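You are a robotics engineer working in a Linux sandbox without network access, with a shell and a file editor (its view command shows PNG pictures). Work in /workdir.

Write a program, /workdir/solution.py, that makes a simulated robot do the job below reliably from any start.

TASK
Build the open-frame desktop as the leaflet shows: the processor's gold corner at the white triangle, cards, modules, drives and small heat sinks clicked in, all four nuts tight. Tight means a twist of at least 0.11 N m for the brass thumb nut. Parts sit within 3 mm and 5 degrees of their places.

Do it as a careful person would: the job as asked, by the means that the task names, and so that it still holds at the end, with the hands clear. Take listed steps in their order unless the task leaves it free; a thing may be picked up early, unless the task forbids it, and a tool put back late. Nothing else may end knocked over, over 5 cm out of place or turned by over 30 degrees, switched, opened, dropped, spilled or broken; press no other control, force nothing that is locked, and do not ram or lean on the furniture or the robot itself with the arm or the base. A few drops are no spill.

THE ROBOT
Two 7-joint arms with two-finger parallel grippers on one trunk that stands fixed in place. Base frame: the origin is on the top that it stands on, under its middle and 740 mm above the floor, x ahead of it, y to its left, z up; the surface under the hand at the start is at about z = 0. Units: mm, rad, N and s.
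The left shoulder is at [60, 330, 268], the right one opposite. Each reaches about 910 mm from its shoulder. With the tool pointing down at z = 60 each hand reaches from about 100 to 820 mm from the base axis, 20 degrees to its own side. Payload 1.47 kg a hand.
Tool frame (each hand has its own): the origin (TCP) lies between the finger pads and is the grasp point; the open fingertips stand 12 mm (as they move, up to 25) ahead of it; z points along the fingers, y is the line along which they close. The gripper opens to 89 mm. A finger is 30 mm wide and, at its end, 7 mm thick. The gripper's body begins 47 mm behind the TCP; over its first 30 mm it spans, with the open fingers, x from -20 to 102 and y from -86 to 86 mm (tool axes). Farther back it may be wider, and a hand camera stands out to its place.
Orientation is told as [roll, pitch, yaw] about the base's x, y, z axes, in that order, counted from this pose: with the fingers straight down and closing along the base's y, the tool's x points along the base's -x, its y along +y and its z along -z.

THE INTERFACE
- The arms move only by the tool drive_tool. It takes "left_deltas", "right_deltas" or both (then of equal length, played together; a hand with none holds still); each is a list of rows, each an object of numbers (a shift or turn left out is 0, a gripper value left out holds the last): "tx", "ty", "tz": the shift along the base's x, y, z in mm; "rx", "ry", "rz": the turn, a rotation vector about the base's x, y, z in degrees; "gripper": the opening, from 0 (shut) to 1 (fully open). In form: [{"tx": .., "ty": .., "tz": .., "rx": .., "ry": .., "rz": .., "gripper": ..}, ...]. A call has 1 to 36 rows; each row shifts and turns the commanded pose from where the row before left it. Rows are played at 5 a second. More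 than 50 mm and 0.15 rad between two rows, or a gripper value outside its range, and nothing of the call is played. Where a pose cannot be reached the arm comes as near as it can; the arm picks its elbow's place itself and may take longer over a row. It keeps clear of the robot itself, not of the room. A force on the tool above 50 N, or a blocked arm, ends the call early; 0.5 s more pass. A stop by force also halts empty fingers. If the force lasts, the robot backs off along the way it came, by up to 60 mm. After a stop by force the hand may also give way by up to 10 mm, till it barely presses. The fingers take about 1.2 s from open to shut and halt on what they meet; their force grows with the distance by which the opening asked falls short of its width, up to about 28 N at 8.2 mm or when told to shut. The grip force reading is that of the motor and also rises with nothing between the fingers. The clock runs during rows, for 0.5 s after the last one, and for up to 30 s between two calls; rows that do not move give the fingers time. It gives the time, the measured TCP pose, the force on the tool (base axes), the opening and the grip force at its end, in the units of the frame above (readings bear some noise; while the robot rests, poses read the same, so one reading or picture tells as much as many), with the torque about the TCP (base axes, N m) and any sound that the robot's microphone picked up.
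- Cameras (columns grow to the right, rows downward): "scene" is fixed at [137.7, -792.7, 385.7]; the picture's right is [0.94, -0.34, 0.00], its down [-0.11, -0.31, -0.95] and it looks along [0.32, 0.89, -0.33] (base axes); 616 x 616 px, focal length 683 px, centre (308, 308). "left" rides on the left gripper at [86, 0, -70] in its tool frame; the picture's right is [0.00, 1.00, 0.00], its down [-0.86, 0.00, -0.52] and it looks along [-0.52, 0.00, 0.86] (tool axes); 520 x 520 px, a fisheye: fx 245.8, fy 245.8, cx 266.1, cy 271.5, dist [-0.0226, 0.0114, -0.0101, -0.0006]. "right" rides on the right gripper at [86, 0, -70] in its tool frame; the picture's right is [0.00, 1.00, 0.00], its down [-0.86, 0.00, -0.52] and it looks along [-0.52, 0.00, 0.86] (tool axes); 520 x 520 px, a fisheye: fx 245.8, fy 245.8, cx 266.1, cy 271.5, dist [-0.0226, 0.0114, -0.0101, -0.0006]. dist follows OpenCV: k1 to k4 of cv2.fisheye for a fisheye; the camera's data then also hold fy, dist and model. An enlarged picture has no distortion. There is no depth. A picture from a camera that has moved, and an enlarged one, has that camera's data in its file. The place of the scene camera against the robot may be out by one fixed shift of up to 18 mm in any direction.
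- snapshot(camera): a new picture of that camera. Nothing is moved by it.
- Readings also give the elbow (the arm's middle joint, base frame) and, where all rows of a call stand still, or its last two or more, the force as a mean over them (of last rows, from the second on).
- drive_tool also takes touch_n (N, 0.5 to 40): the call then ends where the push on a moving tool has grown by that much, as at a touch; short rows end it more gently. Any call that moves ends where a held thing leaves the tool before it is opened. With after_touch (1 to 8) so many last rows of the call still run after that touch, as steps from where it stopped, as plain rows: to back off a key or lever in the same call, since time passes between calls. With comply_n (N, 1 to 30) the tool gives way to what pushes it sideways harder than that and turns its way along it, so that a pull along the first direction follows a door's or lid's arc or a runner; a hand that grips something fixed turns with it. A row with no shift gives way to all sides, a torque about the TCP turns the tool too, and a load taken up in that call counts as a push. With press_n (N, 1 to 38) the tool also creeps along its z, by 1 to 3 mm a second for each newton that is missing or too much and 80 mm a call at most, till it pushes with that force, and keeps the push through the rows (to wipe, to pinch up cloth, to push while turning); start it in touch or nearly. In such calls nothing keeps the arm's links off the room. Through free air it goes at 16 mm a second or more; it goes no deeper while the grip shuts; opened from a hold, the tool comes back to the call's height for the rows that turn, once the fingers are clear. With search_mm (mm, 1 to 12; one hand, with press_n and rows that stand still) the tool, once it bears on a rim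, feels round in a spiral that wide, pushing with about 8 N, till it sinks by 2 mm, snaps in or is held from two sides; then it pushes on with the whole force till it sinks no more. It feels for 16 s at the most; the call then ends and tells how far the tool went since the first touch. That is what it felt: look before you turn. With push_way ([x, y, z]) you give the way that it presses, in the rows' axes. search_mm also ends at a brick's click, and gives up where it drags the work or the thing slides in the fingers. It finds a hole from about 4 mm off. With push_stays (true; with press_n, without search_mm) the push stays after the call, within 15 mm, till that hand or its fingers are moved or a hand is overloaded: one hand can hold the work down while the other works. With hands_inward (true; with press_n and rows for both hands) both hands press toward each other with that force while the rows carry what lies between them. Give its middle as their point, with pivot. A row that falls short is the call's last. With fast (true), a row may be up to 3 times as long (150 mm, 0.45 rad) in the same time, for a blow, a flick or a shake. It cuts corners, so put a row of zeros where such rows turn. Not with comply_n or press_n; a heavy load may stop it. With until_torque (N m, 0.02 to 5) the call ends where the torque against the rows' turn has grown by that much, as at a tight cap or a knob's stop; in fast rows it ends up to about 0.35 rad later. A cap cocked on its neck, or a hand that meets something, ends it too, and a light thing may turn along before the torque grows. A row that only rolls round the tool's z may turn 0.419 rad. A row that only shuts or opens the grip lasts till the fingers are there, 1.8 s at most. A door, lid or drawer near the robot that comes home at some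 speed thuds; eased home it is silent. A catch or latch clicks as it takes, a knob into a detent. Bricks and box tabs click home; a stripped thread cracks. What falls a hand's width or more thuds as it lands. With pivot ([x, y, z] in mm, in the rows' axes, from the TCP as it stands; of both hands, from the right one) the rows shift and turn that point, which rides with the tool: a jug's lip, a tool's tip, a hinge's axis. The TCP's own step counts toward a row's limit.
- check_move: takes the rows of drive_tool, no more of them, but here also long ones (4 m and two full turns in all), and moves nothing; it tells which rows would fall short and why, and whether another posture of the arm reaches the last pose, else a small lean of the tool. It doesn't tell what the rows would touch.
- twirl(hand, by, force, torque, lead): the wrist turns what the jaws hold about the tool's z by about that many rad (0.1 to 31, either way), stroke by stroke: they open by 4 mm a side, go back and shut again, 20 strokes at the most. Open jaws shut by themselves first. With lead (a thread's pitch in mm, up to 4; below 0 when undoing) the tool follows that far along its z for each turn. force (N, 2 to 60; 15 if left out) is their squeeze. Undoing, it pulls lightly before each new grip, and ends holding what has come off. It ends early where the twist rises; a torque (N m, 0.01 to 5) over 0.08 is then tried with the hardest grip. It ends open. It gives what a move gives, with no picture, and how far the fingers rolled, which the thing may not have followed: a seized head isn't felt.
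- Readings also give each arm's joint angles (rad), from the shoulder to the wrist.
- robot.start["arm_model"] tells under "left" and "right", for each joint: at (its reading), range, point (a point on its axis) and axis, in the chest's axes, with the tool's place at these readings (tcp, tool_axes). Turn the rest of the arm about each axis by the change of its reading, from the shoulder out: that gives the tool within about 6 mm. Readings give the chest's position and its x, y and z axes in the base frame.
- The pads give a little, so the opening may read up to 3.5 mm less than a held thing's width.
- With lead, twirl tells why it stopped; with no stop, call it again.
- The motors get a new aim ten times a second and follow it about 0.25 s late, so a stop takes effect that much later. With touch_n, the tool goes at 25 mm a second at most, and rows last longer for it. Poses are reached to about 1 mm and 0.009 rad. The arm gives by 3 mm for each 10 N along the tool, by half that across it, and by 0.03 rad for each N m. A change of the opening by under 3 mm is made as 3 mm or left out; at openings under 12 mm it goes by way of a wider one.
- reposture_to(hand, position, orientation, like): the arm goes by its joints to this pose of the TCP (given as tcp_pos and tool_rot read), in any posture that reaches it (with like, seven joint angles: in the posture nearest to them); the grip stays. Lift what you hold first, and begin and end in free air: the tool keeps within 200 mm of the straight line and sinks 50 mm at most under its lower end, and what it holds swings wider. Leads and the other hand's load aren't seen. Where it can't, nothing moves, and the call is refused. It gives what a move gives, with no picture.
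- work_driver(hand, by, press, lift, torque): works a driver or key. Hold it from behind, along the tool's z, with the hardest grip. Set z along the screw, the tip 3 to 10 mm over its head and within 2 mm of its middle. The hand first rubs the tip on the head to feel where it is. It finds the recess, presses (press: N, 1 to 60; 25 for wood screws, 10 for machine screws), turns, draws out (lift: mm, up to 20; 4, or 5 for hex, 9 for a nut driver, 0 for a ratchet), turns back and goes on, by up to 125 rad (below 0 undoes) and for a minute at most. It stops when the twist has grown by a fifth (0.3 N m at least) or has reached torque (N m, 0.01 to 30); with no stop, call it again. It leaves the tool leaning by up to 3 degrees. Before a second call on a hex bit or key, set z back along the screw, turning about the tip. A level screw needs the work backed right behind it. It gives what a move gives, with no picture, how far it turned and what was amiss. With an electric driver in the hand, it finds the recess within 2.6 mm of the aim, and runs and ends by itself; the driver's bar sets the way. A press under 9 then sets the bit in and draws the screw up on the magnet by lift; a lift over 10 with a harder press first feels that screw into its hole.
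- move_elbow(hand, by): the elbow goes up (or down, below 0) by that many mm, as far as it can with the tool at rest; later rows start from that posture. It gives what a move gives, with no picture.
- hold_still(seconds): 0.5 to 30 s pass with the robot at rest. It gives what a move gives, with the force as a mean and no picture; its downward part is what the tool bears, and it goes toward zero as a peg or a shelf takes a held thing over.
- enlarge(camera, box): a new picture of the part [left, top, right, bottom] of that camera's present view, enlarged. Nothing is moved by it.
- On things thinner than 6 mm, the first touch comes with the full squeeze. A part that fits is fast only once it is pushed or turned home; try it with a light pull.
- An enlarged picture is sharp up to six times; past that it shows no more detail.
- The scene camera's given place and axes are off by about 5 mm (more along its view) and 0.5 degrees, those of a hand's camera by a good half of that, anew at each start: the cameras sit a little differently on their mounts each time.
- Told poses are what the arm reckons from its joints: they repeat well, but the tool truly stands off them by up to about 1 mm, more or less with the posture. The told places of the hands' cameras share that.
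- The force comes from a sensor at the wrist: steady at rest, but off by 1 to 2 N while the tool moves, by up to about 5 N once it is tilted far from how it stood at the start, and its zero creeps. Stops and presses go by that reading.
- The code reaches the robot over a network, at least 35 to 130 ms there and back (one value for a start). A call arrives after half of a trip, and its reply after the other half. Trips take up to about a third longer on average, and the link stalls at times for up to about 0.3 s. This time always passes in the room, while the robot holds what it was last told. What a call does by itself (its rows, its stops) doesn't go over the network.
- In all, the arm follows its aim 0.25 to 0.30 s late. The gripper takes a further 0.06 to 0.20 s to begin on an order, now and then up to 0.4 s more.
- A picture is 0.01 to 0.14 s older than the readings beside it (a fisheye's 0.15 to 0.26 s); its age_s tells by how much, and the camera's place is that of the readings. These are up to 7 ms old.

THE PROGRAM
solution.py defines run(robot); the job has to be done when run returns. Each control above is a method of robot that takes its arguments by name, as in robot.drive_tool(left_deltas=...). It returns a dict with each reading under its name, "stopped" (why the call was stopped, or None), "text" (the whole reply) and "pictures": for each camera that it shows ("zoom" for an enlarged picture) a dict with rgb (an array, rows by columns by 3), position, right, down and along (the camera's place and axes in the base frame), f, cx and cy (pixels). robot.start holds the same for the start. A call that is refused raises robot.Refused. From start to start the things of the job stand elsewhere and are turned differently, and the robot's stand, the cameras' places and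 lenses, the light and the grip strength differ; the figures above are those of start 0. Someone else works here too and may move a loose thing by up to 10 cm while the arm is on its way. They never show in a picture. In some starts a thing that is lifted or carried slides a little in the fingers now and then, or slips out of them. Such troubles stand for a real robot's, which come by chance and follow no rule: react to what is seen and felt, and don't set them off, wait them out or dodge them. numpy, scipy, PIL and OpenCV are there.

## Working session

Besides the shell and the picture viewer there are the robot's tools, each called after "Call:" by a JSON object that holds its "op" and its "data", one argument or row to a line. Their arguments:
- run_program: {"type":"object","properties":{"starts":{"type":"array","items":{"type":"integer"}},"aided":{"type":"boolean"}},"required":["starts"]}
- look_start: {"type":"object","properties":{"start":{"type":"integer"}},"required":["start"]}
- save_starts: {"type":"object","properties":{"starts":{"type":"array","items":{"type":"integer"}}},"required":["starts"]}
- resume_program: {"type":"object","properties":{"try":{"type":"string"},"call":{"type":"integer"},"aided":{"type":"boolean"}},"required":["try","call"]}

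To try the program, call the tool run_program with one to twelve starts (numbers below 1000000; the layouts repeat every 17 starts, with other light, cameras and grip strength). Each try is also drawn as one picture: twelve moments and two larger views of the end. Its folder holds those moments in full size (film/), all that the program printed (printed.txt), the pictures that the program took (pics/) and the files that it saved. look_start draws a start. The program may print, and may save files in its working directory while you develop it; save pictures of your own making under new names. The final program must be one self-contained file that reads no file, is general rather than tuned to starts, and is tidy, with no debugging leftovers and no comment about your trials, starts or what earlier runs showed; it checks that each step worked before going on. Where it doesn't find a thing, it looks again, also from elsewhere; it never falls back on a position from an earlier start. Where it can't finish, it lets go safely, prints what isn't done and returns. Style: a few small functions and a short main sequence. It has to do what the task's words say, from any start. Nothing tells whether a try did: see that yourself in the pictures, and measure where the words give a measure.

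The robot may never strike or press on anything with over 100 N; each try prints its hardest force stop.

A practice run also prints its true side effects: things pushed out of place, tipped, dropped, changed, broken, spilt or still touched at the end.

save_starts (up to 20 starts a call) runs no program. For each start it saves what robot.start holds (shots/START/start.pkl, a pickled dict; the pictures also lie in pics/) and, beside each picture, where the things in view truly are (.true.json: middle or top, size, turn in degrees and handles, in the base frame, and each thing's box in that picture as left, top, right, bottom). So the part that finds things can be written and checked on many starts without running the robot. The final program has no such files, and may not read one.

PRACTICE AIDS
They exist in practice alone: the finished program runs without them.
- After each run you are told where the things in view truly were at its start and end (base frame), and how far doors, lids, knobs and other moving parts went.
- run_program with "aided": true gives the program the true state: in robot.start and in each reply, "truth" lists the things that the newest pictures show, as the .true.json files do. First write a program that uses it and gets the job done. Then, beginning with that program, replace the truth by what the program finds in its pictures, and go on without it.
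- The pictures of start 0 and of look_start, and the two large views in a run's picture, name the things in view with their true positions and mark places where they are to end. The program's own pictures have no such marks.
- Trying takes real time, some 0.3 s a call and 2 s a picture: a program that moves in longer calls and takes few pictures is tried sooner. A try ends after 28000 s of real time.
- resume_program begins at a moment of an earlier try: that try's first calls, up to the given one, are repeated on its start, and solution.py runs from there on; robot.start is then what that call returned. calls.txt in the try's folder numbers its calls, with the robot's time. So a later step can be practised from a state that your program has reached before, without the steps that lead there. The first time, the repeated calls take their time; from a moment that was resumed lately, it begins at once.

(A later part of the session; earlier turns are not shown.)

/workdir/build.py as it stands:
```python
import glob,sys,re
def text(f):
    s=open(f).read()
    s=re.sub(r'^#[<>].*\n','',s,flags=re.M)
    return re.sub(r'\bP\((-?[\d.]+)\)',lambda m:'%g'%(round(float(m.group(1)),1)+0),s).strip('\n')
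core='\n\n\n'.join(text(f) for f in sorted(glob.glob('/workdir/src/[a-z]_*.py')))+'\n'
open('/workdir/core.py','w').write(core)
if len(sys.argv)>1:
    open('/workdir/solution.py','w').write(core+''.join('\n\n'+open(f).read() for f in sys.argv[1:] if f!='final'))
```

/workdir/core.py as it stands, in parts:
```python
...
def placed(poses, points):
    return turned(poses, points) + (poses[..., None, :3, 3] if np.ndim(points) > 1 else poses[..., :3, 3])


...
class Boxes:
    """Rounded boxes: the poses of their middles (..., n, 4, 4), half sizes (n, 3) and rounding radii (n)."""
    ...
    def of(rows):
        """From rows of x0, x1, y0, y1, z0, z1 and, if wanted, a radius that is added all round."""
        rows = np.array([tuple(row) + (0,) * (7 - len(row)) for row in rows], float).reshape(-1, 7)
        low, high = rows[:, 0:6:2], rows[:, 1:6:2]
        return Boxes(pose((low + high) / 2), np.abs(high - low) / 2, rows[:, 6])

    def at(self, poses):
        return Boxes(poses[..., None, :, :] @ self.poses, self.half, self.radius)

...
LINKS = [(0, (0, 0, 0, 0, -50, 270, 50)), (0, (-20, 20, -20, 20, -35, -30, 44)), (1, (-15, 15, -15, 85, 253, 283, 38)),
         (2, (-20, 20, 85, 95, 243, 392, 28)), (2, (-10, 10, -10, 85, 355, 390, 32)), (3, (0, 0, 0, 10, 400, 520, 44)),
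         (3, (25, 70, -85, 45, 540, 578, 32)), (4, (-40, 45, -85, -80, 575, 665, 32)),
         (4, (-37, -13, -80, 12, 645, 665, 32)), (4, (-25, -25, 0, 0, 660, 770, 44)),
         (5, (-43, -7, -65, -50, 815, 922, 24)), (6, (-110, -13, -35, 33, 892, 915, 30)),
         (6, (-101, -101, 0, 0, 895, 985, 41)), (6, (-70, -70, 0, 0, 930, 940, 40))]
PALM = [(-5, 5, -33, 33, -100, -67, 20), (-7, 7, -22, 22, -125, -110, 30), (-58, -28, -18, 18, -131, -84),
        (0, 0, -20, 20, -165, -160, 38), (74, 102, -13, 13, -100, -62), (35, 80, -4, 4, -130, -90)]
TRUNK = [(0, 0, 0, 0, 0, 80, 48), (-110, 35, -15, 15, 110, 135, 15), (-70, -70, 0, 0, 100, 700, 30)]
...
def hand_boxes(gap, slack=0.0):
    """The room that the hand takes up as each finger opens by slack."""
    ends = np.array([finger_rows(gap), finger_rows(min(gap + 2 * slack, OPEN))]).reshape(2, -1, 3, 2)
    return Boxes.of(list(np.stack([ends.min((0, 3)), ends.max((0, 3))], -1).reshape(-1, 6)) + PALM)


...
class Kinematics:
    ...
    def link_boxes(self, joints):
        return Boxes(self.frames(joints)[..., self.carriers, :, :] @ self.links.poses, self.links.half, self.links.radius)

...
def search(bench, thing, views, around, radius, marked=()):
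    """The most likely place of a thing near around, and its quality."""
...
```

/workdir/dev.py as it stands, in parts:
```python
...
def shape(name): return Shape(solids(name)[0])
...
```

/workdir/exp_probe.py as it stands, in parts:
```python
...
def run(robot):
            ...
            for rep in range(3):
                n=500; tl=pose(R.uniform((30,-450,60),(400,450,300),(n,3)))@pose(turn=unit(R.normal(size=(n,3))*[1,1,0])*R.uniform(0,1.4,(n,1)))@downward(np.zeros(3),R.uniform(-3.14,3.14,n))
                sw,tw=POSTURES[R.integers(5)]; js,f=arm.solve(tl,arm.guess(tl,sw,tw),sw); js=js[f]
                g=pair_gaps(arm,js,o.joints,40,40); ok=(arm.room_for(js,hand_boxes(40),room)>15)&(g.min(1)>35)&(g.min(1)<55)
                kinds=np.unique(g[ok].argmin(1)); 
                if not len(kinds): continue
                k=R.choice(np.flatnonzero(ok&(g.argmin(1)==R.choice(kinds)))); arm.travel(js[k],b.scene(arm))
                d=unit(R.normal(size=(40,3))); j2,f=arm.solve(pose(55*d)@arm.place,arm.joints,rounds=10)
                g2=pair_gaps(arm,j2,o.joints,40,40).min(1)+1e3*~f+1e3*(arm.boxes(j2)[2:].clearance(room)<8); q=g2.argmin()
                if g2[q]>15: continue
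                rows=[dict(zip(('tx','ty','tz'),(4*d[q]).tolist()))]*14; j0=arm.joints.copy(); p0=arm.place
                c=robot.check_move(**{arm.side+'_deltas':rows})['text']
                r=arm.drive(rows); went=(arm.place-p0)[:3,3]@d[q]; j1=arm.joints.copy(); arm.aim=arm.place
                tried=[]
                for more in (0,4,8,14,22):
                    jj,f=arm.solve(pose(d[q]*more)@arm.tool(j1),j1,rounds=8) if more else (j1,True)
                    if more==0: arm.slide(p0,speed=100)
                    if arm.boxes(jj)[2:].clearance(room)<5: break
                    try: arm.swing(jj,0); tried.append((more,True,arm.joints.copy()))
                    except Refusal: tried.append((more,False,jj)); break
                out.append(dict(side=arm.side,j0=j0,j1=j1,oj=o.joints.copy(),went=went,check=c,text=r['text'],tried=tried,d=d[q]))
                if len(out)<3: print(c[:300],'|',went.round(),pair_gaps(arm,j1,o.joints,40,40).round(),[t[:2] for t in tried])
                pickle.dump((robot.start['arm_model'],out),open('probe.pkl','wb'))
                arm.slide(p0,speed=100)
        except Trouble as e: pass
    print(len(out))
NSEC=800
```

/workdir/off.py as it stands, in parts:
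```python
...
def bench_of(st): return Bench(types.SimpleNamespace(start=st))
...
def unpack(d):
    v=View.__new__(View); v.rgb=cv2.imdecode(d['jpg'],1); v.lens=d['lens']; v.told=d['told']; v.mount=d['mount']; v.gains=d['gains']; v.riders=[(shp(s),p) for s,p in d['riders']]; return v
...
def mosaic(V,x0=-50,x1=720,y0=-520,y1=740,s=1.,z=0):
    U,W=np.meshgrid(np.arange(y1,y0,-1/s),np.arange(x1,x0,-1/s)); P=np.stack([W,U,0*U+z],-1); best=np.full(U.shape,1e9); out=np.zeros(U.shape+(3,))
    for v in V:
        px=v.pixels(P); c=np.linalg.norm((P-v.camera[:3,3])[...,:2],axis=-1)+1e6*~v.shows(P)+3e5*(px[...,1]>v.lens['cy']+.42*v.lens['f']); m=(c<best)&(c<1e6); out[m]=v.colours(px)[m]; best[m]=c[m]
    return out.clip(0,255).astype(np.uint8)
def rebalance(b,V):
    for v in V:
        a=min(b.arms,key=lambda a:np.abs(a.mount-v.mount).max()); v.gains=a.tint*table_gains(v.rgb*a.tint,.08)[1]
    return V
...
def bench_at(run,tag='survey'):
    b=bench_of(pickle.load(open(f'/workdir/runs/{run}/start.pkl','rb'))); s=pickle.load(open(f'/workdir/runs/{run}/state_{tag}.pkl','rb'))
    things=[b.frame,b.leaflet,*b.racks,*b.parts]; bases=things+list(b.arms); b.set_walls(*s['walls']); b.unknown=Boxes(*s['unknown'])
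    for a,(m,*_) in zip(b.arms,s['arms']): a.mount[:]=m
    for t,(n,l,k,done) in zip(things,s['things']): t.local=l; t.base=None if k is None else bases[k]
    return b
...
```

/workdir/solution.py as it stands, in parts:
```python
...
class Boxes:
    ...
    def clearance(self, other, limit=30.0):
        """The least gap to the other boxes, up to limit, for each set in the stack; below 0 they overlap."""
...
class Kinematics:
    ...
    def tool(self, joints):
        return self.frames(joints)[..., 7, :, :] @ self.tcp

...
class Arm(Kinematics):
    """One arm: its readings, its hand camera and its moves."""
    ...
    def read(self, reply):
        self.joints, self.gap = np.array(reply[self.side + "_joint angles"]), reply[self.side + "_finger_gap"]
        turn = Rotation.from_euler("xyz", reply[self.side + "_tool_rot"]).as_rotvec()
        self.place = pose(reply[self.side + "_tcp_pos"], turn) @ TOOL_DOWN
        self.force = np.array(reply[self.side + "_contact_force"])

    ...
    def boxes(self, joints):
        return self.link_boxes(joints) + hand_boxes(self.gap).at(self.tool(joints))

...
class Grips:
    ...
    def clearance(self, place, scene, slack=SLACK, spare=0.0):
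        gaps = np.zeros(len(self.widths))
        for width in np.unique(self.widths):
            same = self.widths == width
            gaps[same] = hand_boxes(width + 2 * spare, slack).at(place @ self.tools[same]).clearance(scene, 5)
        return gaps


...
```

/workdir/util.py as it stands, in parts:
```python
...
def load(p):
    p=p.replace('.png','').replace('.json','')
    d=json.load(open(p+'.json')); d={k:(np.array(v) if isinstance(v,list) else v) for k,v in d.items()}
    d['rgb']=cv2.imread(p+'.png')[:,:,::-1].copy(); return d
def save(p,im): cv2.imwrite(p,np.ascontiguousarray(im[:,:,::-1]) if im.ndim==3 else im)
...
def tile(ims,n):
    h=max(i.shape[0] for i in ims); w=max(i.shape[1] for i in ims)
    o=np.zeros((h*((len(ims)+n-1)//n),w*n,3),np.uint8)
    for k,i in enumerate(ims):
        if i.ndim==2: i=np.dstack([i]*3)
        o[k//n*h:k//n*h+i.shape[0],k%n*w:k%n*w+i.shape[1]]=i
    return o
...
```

Call:
{"op": "run_program", "data": {
  "starts": [7,8,9,10]
}}

```text
start 7: the program ran to its end; ended at 1224 s after 487 calls; force stops 0; side effects: none; picture: runs/024_start7/film.png
truly, at the start (base frame, mm): computer frame middle [328.0, 122.0, 40.0], turned -86.0 degrees; processor middle [365.0, -185.0, 20.0], turned -82.0 degrees; processor cooler middle [268.0, -265.0, 13.0], turned -93.0 degrees; cooler fan middle [48.0, -107.0, 8.0], turned 56.0 degrees; network card middle [267.0, 553.0, 12.0], turned 70.0 degrees; graphics card middle [406.0, 443.0, 11.0], turned -25.0 degrees; memory stick middle [295.0, 409.0, 26.0], turned -90.0 degrees; memory stick middle [295.0, 365.0, 26.0], turned -90.0 degrees; teal disk drive middle [467.0, -303.0, 61.0], turned -82.0 degrees; orange disk drive middle [423.0, -310.0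, 61.0], turned -82.0 degrees; purple disk drive middle [378.0, -316.0, 61.0], turned -82.0 degrees; power module middle [550.0, -180.0, 7.0], turned 15.0 degrees; flash module middle [441.0, -184.0, 30.0], turned -82.0 degrees; coin cell middle [433.0, -140.0, 18.0], turned -82.0 degrees; chipset heat sink middle [122.0, -262.0, 7.0], turned -95.0 degrees; regulator heat sink middle [240.0, -344.0, 8.0], turned 104.0 degrees
truly, at the end (base frame, mm): computer frame middle [328.0, 122.0, 40.0], turned -86.0 degrees; processor middle [365.0, -185.0, 20.0], turned -82.0 degrees; processor cooler middle [268.0, -265.0, 13.0], turned -93.0 degrees; cooler fan middle [48.0, -107.0, 8.0], turned 56.0 degrees; network card middle [267.0, 553.0, 12.0], turned 70.0 degrees; graphics card middle [406.0, 443.0, 11.0], turned -25.0 degrees; memory stick middle [295.0, 409.0, 26.0], turned -90.0 degrees; memory stick middle [295.0, 365.0, 26.0], turned -90.0 degrees; teal disk drive middle [467.0, -303.0, 61.0], turned -82.0 degrees; orange disk drive middle [423.0, -310.0, 61.0], turned -82.0 degrees; purple disk drive middle [378.0, -316.0, 61.0], turned -82.0 degrees; power module middle [550.0, -180.0, 7.0], turned 15.0 degrees; flash module middle [441.0, -184.0, 30.0], turned -82.0 degrees; coin cell middle [433.0, -140.0, 18.0], turned -82.0 degrees; chipset heat sink middle [122.0, -262.0, 7.0], turned -95.0 degrees; regulator heat sink middle [240.0, -344.0, 8.0], turned 104.0 degrees
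[[-3.05, -2.02, -3.05, -0.05, -3.05, -1.66, -3.05], [3.05, 2.06, 3.05, 3.16, 3.05, 3.11, 3.05]]
0

start 8: the program ran to its end; ended at 1219 s after 478 calls; force stops 0; side effects: none; picture: runs/024_start8/film.png
truly, at the start (base frame, mm): computer frame middle [376.0, 218.0, 40.0], turned -93.0 degrees; processor middle [505.0, -57.0, 20.0], turned -101.0 degrees; processor cooler middle [128.0, -163.0, 13.0], turned -44.0 degrees; cooler fan middle [136.0, 76.0, 8.0], turned 162.0 degrees; network card middle [138.0, 582.0, 13.0], turned 118.0 degrees; graphics card middle [239.0, 561.0, 44.0], turned -62.0 degrees; memory stick middle [263.0, 520.0, 26.0], turned -62.0 degrees; memory stick middle [284.0, 481.0, 26.0], turned -62.0 degrees; teal disk drive middle [563.0, -203.0, 61.0], turned -101.0 degrees; orange disk drive middle [519.0, -195.0, 61.0], turned -101.0 degrees; purple disk drive middle [474.0, -186.0, 61.0], turned -101.0 degrees; power module middle [563.0, -125.0, 29.0], turned -101.0 degrees; flash module middle [577.0, -82.0, 30.0], turned -101.0 degrees; chipset heat sink middle [397.0, -201.0, 7.0], turned 23.0 degrees; regulator heat sink middle [268.0, -181.0, 8.0], turned 108.0 degrees; brass thumb nut middle [127.0, -10.0, 6.0], turned -107.0 degrees
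truly, at the end (base frame, mm): computer frame middle [376.0, 218.0, 40.0], turned -93.0 degrees; processor middle [505.0, -57.0, 20.0], turned -101.0 degrees; processor cooler middle [128.0, -163.0, 13.0], turned -44.0 degrees; cooler fan middle [136.0, 76.0, 8.0], turned 162.0 degrees; network card middle [138.0, 582.0, 13.0], turned 118.0 degrees; graphics card middle [239.0, 561.0, 44.0], turned -62.0 degrees; memory stick middle [263.0, 520.0, 26.0], turned -62.0 degrees; memory stick middle [284.0, 481.0, 26.0], turned -62.0 degrees; teal disk drive middle [563.0, -203.0, 61.0], turned -101.0 degrees; orange disk drive middle [519.0, -195.0, 61.0], turned -101.0 degrees; purple disk drive middle [474.0, -186.0, 61.0], turned -101.0 degrees; power module middle [563.0, -125.0, 29.0], turned -101.0 degrees; flash module middle [577.0, -82.0, 30.0], turned -101.0 degrees; coin cell middle [584.0, -37.0, 18.0], turned -101.0 degrees; chipset heat sink middle [397.0, -201.0, 7.0], turned 23.0 degrees; regulator heat sink middle [268.0, -181.0, 8.0], turned 108.0 degrees
[[-3.05, -2.02, -3.05, -0.05, -3.05, -1.66, -3.05], [3.05, 2.06, 3.05, 3.16, 3.05, 3.11, 3.05]]
0

start 9: the program ran to its end; ended at 1210 s after 512 calls; force stops 0; side effects: none; picture: runs/024_start9/film.png
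truly, at the start (base frame, mm): computer frame middle [329.0, 121.0, 40.0], turned -83.0 degrees; processor middle [430.0, -145.0, 20.0], turned -90.0 degrees; processor cooler middle [114.0, -135.0, 13.0], turned 9.0 degrees; cooler fan middle [239.0, -125.0, 8.0], turned -82.0 degrees; network card middle [386.0, 515.0, 19.0], turned -55.0 degrees; graphics card middle [383.0, 450.0, 44.0], turned -88.0 degrees; memory stick middle [387.0, 402.0, 26.0], turned -87.0 degrees; memory stick middle [389.0, 359.0, 26.0], turned -87.0 degrees; teal disk drive middle [515.0, -277.0, 61.0], turned -90.0 degrees; orange disk drive middle [470.0, -277.0, 61.0], turned -90.0 degrees; purple disk drive middle [425.0, -277.0, 61.0], turned -90.0 degrees; power module middle [589.0, -184.0, 7.0], turned 4.0 degrees; flash module middle [505.0, -155.0, 30.0], turned -90.0 degrees; coin cell middle [504.0, -110.0, 18.0], turned -90.0 degrees; chipset heat sink middle [251.0, -304.0, 7.0], turned -73.0 degrees; regulator heat sink middle [316.0, -333.0, 8.0], turned 78.0 degrees
truly, at the end (base frame, mm): computer frame middle [329.0, 121.0, 40.0], turned -83.0 degrees; processor middle [430.0, -145.0, 20.0], turned -90.0 degrees; processor cooler middle [114.0, -135.0, 13.0], turned 9.0 degrees; cooler fan middle [239.0, -125.0, 8.0], turned -82.0 degrees; network card middle [386.0, 515.0, 19.0], turned -55.0 degrees; graphics card middle [383.0, 450.0, 44.0], turned -88.0 degrees; memory stick middle [387.0, 402.0, 26.0], turned -87.0 degrees; memory stick middle [389.0, 359.0, 26.0], turned -87.0 degrees; teal disk drive middle [515.0, -277.0, 61.0], turned -90.0 degrees; orange disk drive middle [470.0, -277.0, 61.0], turned -90.0 degrees; purple disk drive middle [425.0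, -277.0, 61.0], turned -90.0 degrees; power module middle [589.0, -184.0, 7.0], turned 4.0 degrees; flash module middle [505.0, -155.0, 30.0], turned -90.0 degrees; coin cell middle [504.0, -110.0, 18.0], turned -90.0 degrees; chipset heat sink middle [251.0, -304.0, 7.0], turned -73.0 degrees; regulator heat sink middle [316.0, -333.0, 8.0], turned 78.0 degrees
[[-3.05, -2.02, -3.05, -0.05, -3.05, -1.66, -3.05], [3.05, 2.06, 3.05, 3.16, 3.05, 3.11, 3.05]]
0

start 10: the program ran to its end; ended at 1214 s after 517 calls; force stops 0; side effects: none; picture: runs/024_start10/film.png
truly, at the start (base frame, mm): computer frame middle [299.0, 92.0, 40.0], turned -3.0 degrees; processor middle [426.0, -243.0, 20.0], turned -87.0 degrees; processor cooler middle [338.0, -158.0, 13.0], turned -78.0 degrees; cooler fan middle [470.0, -130.0, 8.0], turned -90.0 degrees; network card middle [428.0, 446.0, 44.0], turned -90.0 degrees; graphics card middle [412.0, 398.0, 44.0], turned -90.0 degrees; memory stick middle [413.0, 351.0, 26.0], turned -90.0 degrees; memory stick middle [414.0, 307.0, 26.0], turned -90.0 degrees; teal disk drive middle [518.0, -370.0, 61.0], turned -87.0 degrees; orange disk drive middle [473.0, -373.0, 61.0], turned -87.0 degrees; purple disk drive middle [428.0, -375.0, 61.0], turned -87.0 degrees; power module middle [499.0, -294.0, 29.0], turned -87.0 degrees; flash module middle [501.0, -249.0, 30.0], turned -87.0 degrees; coin cell middle [498.0, -204.0, 18.0], turned -87.0 degrees; chipset heat sink middle [186.0, -388.0, 7.0], turned -4.0 degrees; regulator heat sink middle [309.0, -336.0, 11.0], turned -63.0 degrees
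truly, at the end (base frame, mm): computer frame middle [299.0, 92.0, 40.0], turned -3.0 degrees; processor middle [426.0, -243.0, 20.0], turned -87.0 degrees; processor cooler middle [338.0, -158.0, 13.0], turned -78.0 degrees; cooler fan middle [470.0, -130.0, 8.0], turned -90.0 degrees; network card middle [428.0, 446.0, 44.0], turned -90.0 degrees; graphics card middle [412.0, 398.0, 44.0], turned -90.0 degrees; memory stick middle [413.0, 351.0, 26.0], turned -90.0 degrees; memory stick middle [414.0, 307.0, 26.0], turned -90.0 degrees; teal disk drive middle [518.0, -370.0, 61.0], turned -87.0 degrees; orange disk drive middle [473.0, -373.0, 61.0], turned -87.0 degrees; purple disk drive middle [428.0, -375.0, 61.0], turned -87.0 degrees; power module middle [499.0, -294.0, 29.0], turned -87.0 degrees; flash module middle [501.0, -249.0, 30.0], turned -87.0 degrees; coin cell middle [498.0, -204.0, 18.0], turned -87.0 degrees; chipset heat sink middle [186.0, -388.0, 7.0], turned -4.0 degrees; regulator heat sink middle [309.0, -336.0, 11.0], turned -63.0 degrees
[[-3.05, -2.02, -3.05, -0.05, -3.05, -1.66, -3.05], [3.05, 2.06, 3.05, 3.16, 3.05, 3.11, 3.05]]
0
```

```bash
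cd /workdir; export OMP_NUM_THREADS=1 OPENBLAS_NUM_THREADS=1; python3 - <<'E'
s=open('exp_probe.py').read()
s=s.replace("(arm.boxes(j2).clearance(room)<8)","(arm.boxes(j2)[2:].clearance(room)<8)").replace("if arm.boxes(jj).clearance(room)<5","if arm.boxes(jj)[2:].clearance(room)<5").replace("NSEC=900","NSEC=800")
open('exp_probe.py','w').write(s)
E
python3 build.py exp_probe.py; cat > t21.py <<'E'
import pickle,numpy as np,types
import solution as S
st=pickle.load(open('shots/7/start.pkl','rb'))
class Fake:
    start=st
    class Refused(Exception): pass
    def check_move(s,**k): return {'text':'x'}
S.NSEC=25
def call(self,control,**k):
    if control=='reposture_to': self.joints=np.array(k['like']); self.place=self.tool(self.joints)
    return {'stopped':None,'text':''}
S.Arm.call=call; S.run(Fake())
E
python3 t21.py
```

```text
[[-3.05, -2.02, -3.05, -0.05, -3.05, -1.66, -3.05], [3.05, 2.06, 3.05, 3.16, 3.05, 3.11, 3.05]]
x | 0.0 [150. 150. 134. 150. 150. 128. 118.  52. 146.] [(0, True), (4, True), (8, True), (14, True), (22, True)]
x | 0.0 [150. 150.  35. 110. 150.  88. 150.  78. 141.] [(0, True), (4, True), (8, True), (14, True), (22, True)]
65
```

Call:
{"op": "run_program", "data": {
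  "starts": [7,9,10],
  "aided": true
}}

```text
start 7: the program ran to its end; ended at 1212 s after 741 calls; force stops 0; side effects: none; picture: runs/025_start7/film.png
truly, at the start (base frame, mm): computer frame middle [328.0, 122.0, 40.0], turned -86.0 degrees; processor middle [365.0, -185.0, 20.0], turned -82.0 degrees; processor cooler middle [268.0, -265.0, 13.0], turned -93.0 degrees; cooler fan middle [48.0, -107.0, 8.0], turned 56.0 degrees; network card middle [267.0, 553.0, 12.0], turned 70.0 degrees; graphics card middle [406.0, 443.0, 11.0], turned -25.0 degrees; memory stick middle [295.0, 409.0, 26.0], turned -90.0 degrees; memory stick middle [295.0, 365.0, 26.0], turned -90.0 degrees; teal disk drive middle [467.0, -303.0, 61.0], turned -82.0 degrees; orange disk drive middle [423.0, -310.0, 61.0], turned -82.0 degrees; purple disk drive middle [378.0, -316.0, 61.0], turned -82.0 degrees; power module middle [550.0, -180.0, 7.0], turned 15.0 degrees; flash module middle [441.0, -184.0, 30.0], turned -82.0 degrees; coin cell middle [433.0, -140.0, 18.0], turned -82.0 degrees; chipset heat sink middle [122.0, -262.0, 7.0], turned -95.0 degrees; regulator heat sink middle [240.0, -344.0, 8.0], turned 104.0 degrees
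truly, at the end (base frame, mm): computer frame middle [328.0, 122.0, 40.0], turned -86.0 degrees; processor middle [365.0, -185.0, 20.0], turned -82.0 degrees; processor cooler middle [268.0, -265.0, 13.0], turned -93.0 degrees; cooler fan middle [48.0, -107.0, 8.0], turned 56.0 degrees; network card middle [267.0, 553.0, 12.0], turned 70.0 degrees; graphics card middle [406.0, 443.0, 11.0], turned -25.0 degrees; memory stick middle [295.0, 409.0, 26.0], turned -90.0 degrees; memory stick middle [295.0, 365.0, 26.0], turned -90.0 degrees; teal disk drive middle [467.0, -303.0, 61.0], turned -82.0 degrees; orange disk drive middle [423.0, -310.0, 61.0], turned -82.0 degrees; purple disk drive middle [378.0, -316.0, 61.0], turned -82.0 degrees; power module middle [550.0, -180.0, 7.0], turned 15.0 degrees; flash module middle [441.0, -184.0, 30.0], turned -82.0 degrees; coin cell middle [433.0, -140.0, 18.0], turned -82.0 degrees; chipset heat sink middle [122.0, -262.0, 7.0], turned -95.0 degrees; regulator heat sink middle [240.0, -344.0, 8.0], turned 104.0 degrees
[[-3.05, -2.02, -3.05, -0.05, -3.05, -1.66, -3.05], [3.05, 2.06, 3.05, 3.16, 3.05, 3.11, 3.05]]
every row is in reach | 55.0 [150. 150. 119. 107. 150. 145.  67.  -4. 120.] [(0, True), (4, True), (8, True), (14, True), (22, False)]
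right hand would fall short: row 9, 10, 11, 12, 13, 14 (row 9: the arm would meet the robot's body; short by 4.0 mm and 0.0 rad; no clear posture reaches the last pose from here; it does with the tool turned by [0.105, 0.087, 0.227] rad about the base axes) | 32.0 [  8. 110. 150. 150. 150. 130. 150. 150. 110.] [(0, True), (4, False)]
72

start 9: the program ran to its end; ended at 1236 s after 777 calls; force stops 0; side effects: none; picture: runs/025_start9/film.png
truly, at the start (base frame, mm): computer frame middle [329.0, 121.0, 40.0], turned -83.0 degrees; processor middle [430.0, -145.0, 20.0], turned -90.0 degrees; processor cooler middle [114.0, -135.0, 13.0], turned 9.0 degrees; cooler fan middle [239.0, -125.0, 8.0], turned -82.0 degrees; network card middle [386.0, 515.0, 19.0], turned -55.0 degrees; graphics card middle [383.0, 450.0, 44.0], turned -88.0 degrees; memory stick middle [387.0, 402.0, 26.0], turned -87.0 degrees; memory stick middle [389.0, 359.0, 26.0], turned -87.0 degrees; teal disk drive middle [515.0, -277.0, 61.0], turned -90.0 degrees; orange disk drive middle [470.0, -277.0, 61.0], turned -90.0 degrees; purple disk drive middle [425.0, -277.0, 61.0], turned -90.0 degrees; power module middle [589.0, -184.0, 7.0], turned 4.0 degrees; flash module middle [505.0, -155.0, 30.0], turned -90.0 degrees; coin cell middle [504.0, -110.0, 18.0], turned -90.0 degrees; chipset heat sink middle [251.0, -304.0, 7.0], turned -73.0 degrees; regulator heat sink middle [316.0, -333.0, 8.0], turned 78.0 degrees
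truly, at the end (base frame, mm): computer frame middle [329.0, 121.0, 40.0], turned -83.0 degrees; processor middle [430.0, -145.0, 20.0], turned -90.0 degrees; processor cooler middle [114.0, -135.0, 13.0], turned 9.0 degrees; cooler fan middle [239.0, -125.0, 8.0], turned -82.0 degrees; network card middle [386.0, 515.0, 19.0], turned -55.0 degrees; graphics card middle [383.0, 450.0, 44.0], turned -88.0 degrees; memory stick middle [387.0, 402.0, 26.0], turned -87.0 degrees; memory stick middle [389.0, 359.0, 26.0], turned -87.0 degrees; teal disk drive middle [515.0, -277.0, 61.0], turned -90.0 degrees; orange disk drive middle [470.0, -277.0, 61.0], turned -90.0 degrees; purple disk drive middle [425.0, -277.0, 61.0], turned -90.0 degrees; power module middle [589.0, -184.0, 7.0], turned 4.0 degrees; flash module middle [505.0, -155.0, 30.0], turned -90.0 degrees; coin cell middle [504.0, -110.0, 18.0], turned -90.0 degrees; chipset heat sink middle [251.0, -304.0, 7.0], turned -73.0 degrees; regulator heat sink middle [316.0, -333.0, 8.0], turned 78.0 degrees
[[-3.05, -2.02, -3.05, -0.05, -3.05, -1.66, -3.05], [3.05, 2.06, 3.05, 3.16, 3.05, 3.11, 3.05]]
left hand would fall short: row 14 (row 14: the arm would meet the other arm; short by 4.0 mm and 0.0 rad; no clear posture reaches the last pose from here; it does with the tool turned by [-0.367, 0.349, -0.14] rad about the base axes) | 52.0 [150. 150.  -3. 136. 142. 130. 150. 150. 150.] [(0, True), (4, False)]
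left hand would fall short: row 6, 7, 8, 9, 10, 11, 12, 13, 14 (row 6: the arm would meet the other arm; short by 4.0 mm and 0.0 rad; no clear posture reaches the last pose from here) | 20.0 [150. 150.  18. 146. 150. 135. 149.  66. 141.] [(0, True), (4, False)]
76

start 10: the program ran to its end; ended at 1202 s after 768 calls; force stops 0; side effects: pressed on window blind with the arm or base; picture: runs/025_start10/film.png
truly, at the start (base frame, mm): computer frame middle [299.0, 92.0, 40.0], turned -3.0 degrees; processor middle [426.0, -243.0, 20.0], turned -87.0 degrees; processor cooler middle [338.0, -158.0, 13.0], turned -78.0 degrees; cooler fan middle [470.0, -130.0, 8.0], turned -90.0 degrees; network card middle [428.0, 446.0, 44.0], turned -90.0 degrees; graphics card middle [412.0, 398.0, 44.0], turned -90.0 degrees; memory stick middle [413.0, 351.0, 26.0], turned -90.0 degrees; memory stick middle [414.0, 307.0, 26.0], turned -90.0 degrees; teal disk drive middle [518.0, -370.0, 61.0], turned -87.0 degrees; orange disk drive middle [473.0, -373.0, 61.0], turned -87.0 degrees; purple disk drive middle [428.0, -375.0, 61.0], turned -87.0 degrees; power module middle [499.0, -294.0, 29.0], turned -87.0 degrees; flash module middle [501.0, -249.0, 30.0], turned -87.0 degrees; coin cell middle [498.0, -204.0, 18.0], turned -87.0 degrees; chipset heat sink middle [186.0, -388.0, 7.0], turned -4.0 degrees; regulator heat sink middle [309.0, -336.0, 11.0], turned -63.0 degrees
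truly, at the end (base frame, mm): computer frame middle [299.0, 92.0, 40.0], turned -3.0 degrees; processor middle [426.0, -243.0, 20.0], turned -87.0 degrees; processor cooler middle [338.0, -158.0, 13.0], turned -78.0 degrees; cooler fan middle [470.0, -130.0, 8.0], turned -90.0 degrees; network card middle [428.0, 446.0, 44.0], turned -90.0 degrees; graphics card middle [412.0, 398.0, 44.0], turned -90.0 degrees; memory stick middle [413.0, 351.0, 26.0], turned -90.0 degrees; memory stick middle [414.0, 307.0, 26.0], turned -90.0 degrees; teal disk drive middle [518.0, -370.0, 61.0], turned -87.0 degrees; orange disk drive middle [473.0, -373.0, 61.0], turned -87.0 degrees; purple disk drive middle [428.0, -375.0, 61.0], turned -87.0 degrees; power module middle [499.0, -294.0, 29.0], turned -87.0 degrees; flash module middle [501.0, -249.0, 30.0], turned -87.0 degrees; coin cell middle [498.0, -204.0, 18.0], turned -87.0 degrees; chipset heat sink middle [186.0, -388.0, 7.0], turned -4.0 degrees; regulator heat sink middle [309.0, -336.0, 11.0], turned -63.0 degrees
[[-3.05, -2.02, -3.05, -0.05, -3.05, -1.66, -3.05], [3.05, 2.06, 3.05, 3.16, 3.05, 3.11, 3.05]]
every row is in reach | 56.0 [123.  14. 150. 150. 150. 150. 150. 150. 150.] [(0, True), (4, True), (8, True), (14, True), (22, False)]
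every row is in reach | 55.0 [150. 150. 146. 150. -14. -18. 150. 150. 138.] [(0, True), (4, False)]
71
```

```bash
cd /workdir; export OMP_NUM_THREADS=1 OPENBLAS_NUM_THREADS=1; cat > t22.py <<'E'
from off import *
np.set_printoptions(precision=2,suppress=True,linewidth=170)
def pairs(arm,j,oj,gap=40):
    L=arm.link_boxes(j); H=hand_boxes(gap).at(arm.tool(j)); O=arm.other.link_boxes(oj); OH=hand_boxes(gap).at(arm.other.tool(oj)); T=Boxes.of(TRUNK); out=[]
    hn=['f%d'%(i//2) for i in range(12)]+['P%d'%i for i in range(len(PALM))]
    A=[('L%d'%i,L[[i]]) for i in range(2,len(LINKS))]+[(hn[i],H[[i]]) for i in range(len(H.half))]
    B=[('own%d'%i,L[[i]]) for i in range(10)]+[('oL%d'%i,O[[i]]) for i in range(len(LINKS))]+[('T%d'%i,T[[i]]) for i in range(len(TRUNK))]+[('o'+hn[i],OH[[i]]) for i in range(len(H.half))]
    for n,a in A:
        for m,c in B:
            if m.startswith('own') and n[0]=='L' and (int(n[1:])<10 or int(m[3:])>4): continue
            if np.linalg.norm(a.poses[0,:3,3]-c.poses[0,:3,3])>np.linalg.norm(a.half)+np.linalg.norm(c.half)+a.radius[0]+c.radius[0]+60: continue
            out.append((round(float(a.clearance(c,200))),n,m))
    return sorted(out)[:3]
def samples():
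    for s in (7,9,10):
        b=bench_of(pickle.load(open(f'shots/{s}/start.pkl','rb'))); m,out=pickle.load(open(f'runs/025_start{s}/probe.pkl','rb'))
        for o in out: yield b.arms[o['side']=='right'],o
if __name__=='__main__':
    G=collections.defaultdict(list)
    for arm,o in samples():
        why=re.search(r': (the arm would [^;]*|joint \d[^;]*|[^;:]*);',o['check']); why=why.group(1)[:40] if why else 'ok'
        t=o['tried']; 
        if t and not t[-1][1] and (len(t)==1 or t[-1][0]-t[-2][0]<9):
            j=t[-2][2] if len(t)>1 else o['j1']; p=pairs(arm,j,o['oj'])
            G[p[0][2].rstrip('0123456789') if p else '-'].append((p,why[-14:],t[-1][0]))
    for k,v in G.items():
        print('==',k,len(v))
        for p,why,m in sorted(v,key=lambda x:x[0])[::-1]: print(' '.join('%d:%s-%s'%x for x in p[:2]),'' if why=='ok' else '*',end=' | ')
        print()
E
python3 t22.py
```

```text
== of 11
4:f0-of0 6:f0-of1  | 3:L12-of0 4:L11-of0  | 3:L11-of5 13:L11-oP0  | 1:L12-of0 4:L11-of0  | -1:L11-of1 0:L11-of0  | -2:P2-of0 5:P2-of1  | -2:L11-of0 -1:L12-of0 * | -5:P1-of5 -1:P0-of5  | -7:L11-of5 -1:L11-oP0  | -9:P2-of5 0:P2-oP0  | -11:L11-of0 -3:L11-of1  | 
== own 56
20:P4-own2 22:P4-own0 * | 20:P2-own0 41:P0-own0 * | 18:f5-own2 24:f5-own0  | 18:f0-own0 22:f1-own0 * | 18:f0-own0 22:f1-own0 * | 17:P4-own2 26:P4-own0 * | 14:f5-own0 15:f0-own0 * | 14:f0-own2 22:f0-own0 * | 13:f0-own2 17:f0-own0  | 13:P4-own0 33:P4-own2 * | 12:f5-own2 15:f5-own0 * | 12:f5-own0 12:f5-own2 * | 12:f1-own2 13:f0-own2 * | 12:f0-own2 18:f0-own0 * | 12:f0-own0 20:f1-own0 * | 11:f5-own2 17:P0-own2 * | 11:f5-own2 14:f5-own0 * | 11:f4-own2 13:f3-own2 * | 10:f0-own2 15:f1-own2  | 9:f5-own2 16:f5-own0 * | 9:P4-own2 16:P4-own3 * | 9:P4-own2 16:P4-own0 * | 9:P2-own2 17:P2-own0 * | 9:L10-own2 19:L10-own0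 * | 8:P4-own2 21:P4-own0 * | 7:P0-own2 10:f5-own2 * | 6:f0-own2 12:f1-own2 * | 6:f0-own0 7:f0-own2 * | 6:P2-own2 15:P2-own0 * | 6:L11-own2 7:L11-own3  | 5:f5-own2 12:f4-own2 * | 4:f1-own2 5:f0-own2 * | 4:f0-own2 11:f0-own0 * | 4:L10-own2 15:L10-own0  | 4:L10-own2 15:L10-own0  | 2:P2-own2 10:P2-own0 * | 2:L10-own2 10:L10-own0  | 1:f0-own3 2:f0-own2  | 1:P4-own2 13:P4-own0 * | 1:P2-own2 10:P2-own0 * | 0:f0-own2 5:f0-own3  | 0:L10-own2 8:L10-own0 * | -1:L10-own2 6:L10-own0  | -2:f5-own2 4:f4-own2  | -2:f0-own3 2:f1-own3  | -2:P4-own2 10:P4-own0  | -2:P4-own2 6:P4-own0  | -2:L10-own2 8:L10-own0  | -3:P4-own3 3:P4-own2 * | -3:L10-own2 9:L10-own3  | -4:f0-own3 5:f0-own2  | -5:f5-own3 -2:f5-own2 * | -5:P4-own2 7:P4-own0  | -6:f0-own3 -1:f0-own2  | -7:P4-own2 2:P4-own0 * | -7:P2-own3 2:P2-own2  | 
== oL 59
18:f0-oL2 19:f1-oL2 * | 18:P4-oL3 19:P4-oL2 * | 16:f0-oL0 21:f1-oL0 * | 16:P4-oL2 19:P5-oL2 * | 15:f5-oL3 17:P4-oL2 * | 15:f0-oL2 15:f0-oL3 * | 14:f5-oL3 22:f5-oL2 * | 12:f5-oL3 14:f5-oL2 * | 11:P2-oL2 11:P2-oL3 * | 10:P2-oL3 15:f5-oL3 * | 9:f5-oL2 16:P0-oL2 * | 9:f5-oL2 14:f5-oL0 * | 7:f5-oL2 13:f5-oL0 * | 7:L11-oL6 9:L11-oL9 * | 4:f5-oL3 10:f5-oL2 * | 4:f3-oL3 6:f0-oL3 * | 3:f4-oL3 3:f5-oL2 * | 3:P4-oL2 14:P4-oL0 * | 3:P4-oL2 3:P4-oL3 * | 1:f4-oL3 5:f1-oL2 * | 0:f5-oL3 7:f5-oL2  | 0:f5-oL2 9:P0-oL2 * | 0:P0-oL3 3:P0-oL2  | 0:L11-oL2 2:L11-oL3 * | -1:P2-oL3 7:P2-oL2 * | -1:P2-oL2 1:P2-oL3 * | -1:P2-oL2 0:P0-oL3  | -1:P2-oL2 -1:P2-oL3 * | -2:P4-oL2 8:P4-oL3 * | -3:f0-oL3 6:f0-oL2  | -3:f0-oL3 -2:f1-oL3 * | -3:P4-oL11 20:P5-oL11 * | -3:L12-oL2 -1:L11-oL2 * | -4:f5-oL3 2:f5-oL2  | -4:f5-oL2 -2:f5-oL3  | -4:f0-oL3 0:f1-oL3 * | -4:P2-oL2 9:P2-oL3  | -4:P2-oL2 -1:P2-oL3 * | -5:f0-oL2 -4:f1-oL2  | -7:L11-oL2 -1:L11-oL0  | -8:f5-oL11 -5:f4-oL11 * | -8:f0-oL3 -4:f1-oL3 * | -8:P4-oL2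 13:P4-oL3  | -8:L12-oL2 -6:L11-oL2 * | -8:L11-oL11 -8:P3-oP3  | -9:f5-oL9 4:P0-oL9  | -9:f5-oL3 -2:f5-oL2  | -9:P2-oL3 -2:P2-oL2 * | -9:L12-oL3 -7:L11-oL2  | -10:L11-oL9 -1:L12-oL9 * | -11:L11-oL3 -3:L11-oL2  | -13:L11-oL2 -7:L11-oL0  | -19:L11-oL2 -13:L11-oL3  | -19:L11-oL2 -16:L11-oL3  | -19:L11-oL11 -3:L12-oL11  | -19:L11-oL11 -11:L12-oL11  | -21:f5-oL3 -12:f5-oL2  | -21:L11-oL11 -21:L12-oL11  | -30:L11-oL11 -6:L12-oL11  | 
== T 33
31:P4-T2 36:f0-T1 * | 17:P4-T2 40:P5-T2 * | 14:L11-T2 23:P4-T2 * | 6:f5-T2 18:f4-T2 * | 3:P4-T2 26:P5-T2  | 3:L8-T2 9:L9-T2  | 1:L11-T2 13:L12-T2 * | 0:f5-T2 6:P0-T2 * | -1:f0-T1 10:f1-T1  | -1:P4-T2 25:P5-T2 * | -1:P4-T2 23:P5-T2  | -1:P4-T2 16:P5-T2 * | -4:P2-T2 10:P1-T2 * | -5:P4-T2 18:P5-T2  | -6:P2-T2 19:P1-T2 * | -7:L11-T2 54:L10-T2  | -7:L11-T2 7:P4-T2  | -8:P4-T2 7:P5-T2 * | -10:P3-T2 -4:P1-T2  | -12:P4-T2 18:P5-T2  | -13:P4-T2 17:P5-T2  | -13:P4-T2 6:f1-T2  | -14:f0-T0 -14:f0-T1  | -14:P4-T2 -7:f5-T2  | -15:f0-T1 -10:f1-T1  | -16:f3-T1 -15:f2-T1  | -16:P5-T2 -2:P4-T2  | -16:L11-T2 -10:L12-T2  | -17:L11-T2 -3:L12-T2  | -20:L12-T2 -18:L11-T2  | -20:L11-T2 -6:L12-T2  | -25:L11-T2 -10:f4-T1  | -25:L11-T2 -16:P3-T2  | 
== oP 5
4:L12-oP4 5:L11-oP4 * | 1:f4-oP1 2:f5-oP1  | 0:P4-oP2 21:P4-oP1  | -10:P2-oP4 12:P1-oP4  | -25:L11-oP2 -6:L11-oP1  | 
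```

```bash
cd /workdir; export OMP_NUM_THREADS=1 OPENBLAS_NUM_THREADS=1; cat t7.py; cat > t23.py <<'E'
from off import *
ims=[]
for s in (59,58,53):
    run=f'023_start{s}'; b=bench_at(run); V=rebalance(b,[unpack(d) for d in pickle.load(open(f'runs/{run}/views.pkl','rb'))])
    im=np.ascontiguousarray(mosaic(V,s=.62)); c=placed(b.racks[0].place,np.array([(195,-40,0),(400,-40,0),(400,200,0),(195,200,0.)]))
    cv2.polylines(im,[np.int32(np.c_[740-c[:,1],720-c[:,0]]*.62)],True,(255,0,0)); ims.append(im)
ims.append(cv2.resize(cv2.imread('runs/023_start51/pics/000_right.png')[:,:,::-1],(ims[0].shape[0],)*2))
ims[-1]=np.pad(ims[-1],((0,0),(0,ims[0].shape[1]-ims[-1].shape[1]),(0,0)))
save('v/a.png',tile(ims,2))
E
python3 t23.py
```

```text
from off import *
import time,sys
def g(p,place,grip): t=place@grip.tools[0]; return 'w%.0f l%.0f'%(grip.widths[0],np.arccos(-t[2,2].clip(-1,1))/DEG)
def found(s):
    B,_=surveyed(s)
    for p,l in zip(B.parts,pickle.load(open(f'data/found{s}.pkl','rb'))): p.local=l
    B.unknown = Boxes.of([(195, 400, -40, 200, 0, 60)]).at(B.racks[0].place)
    return B
if __name__=='__main__':
  cache={}
  for s in map(int,sys.argv[2:]):
    B=found(s); o=[]; t00=time.time()
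    for p in [p for step in B.steps for p in sorted(step,key=lambda p:is_blocked(B,p))]:
        if p.name in cache: p.grips=cache[p.name]
        if p.local is not None and (sys.argv[1]=='all' or any(k in p.name for k in sys.argv[1].split(','))):
            t0=time.time(); cache[p.name]=G=p.grips; d=''
            try:
                arm,ch=choose(B,p,[(a,at_pick(B,a,p,G)[0]) for a in B.arms]); grip=ch[0]; d=arm.side[0].upper()+g(p,p.place,grip)+' c%.1f'%grip.costs[0]
                while len(ch)>1:
                    arm.held=p; p.base=arm; p.local=inv(grip.tools[0]); meeting(B,arm,p,ch[1]); arm.held=None; arm=arm.other; arm.held=p; p.base=arm; p.local=inv(ch[1].tools[0])
                    ch[1].costs[:]=0; arm,ch=choose(B,p,[(arm,ch[1])]); grip=ch[0]; d+='>'+arm.side[0].upper()+'w%.0f'%grip.widths[0]
                    if len(d)>40: break
                c,seat,_=at_seat(B,arm,p,grip); d+=' %s c%.1f'%(g(p,seat[0],grip).split()[1],c[0])
            except Trouble as e: d+='FAIL '+str(e)[:12]
            for a in B.arms: a.held=None
            o.append('%s[%s]'%(p.name.split()[-1 if 'nut' in p.name or 'cooler' in p.name else 0][:3],d))
        p.put(B.frame.place@p.seats[0],B.frame)
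    print(s,*o,'%.0fs'%(time.time()-t00),flush=True)
```

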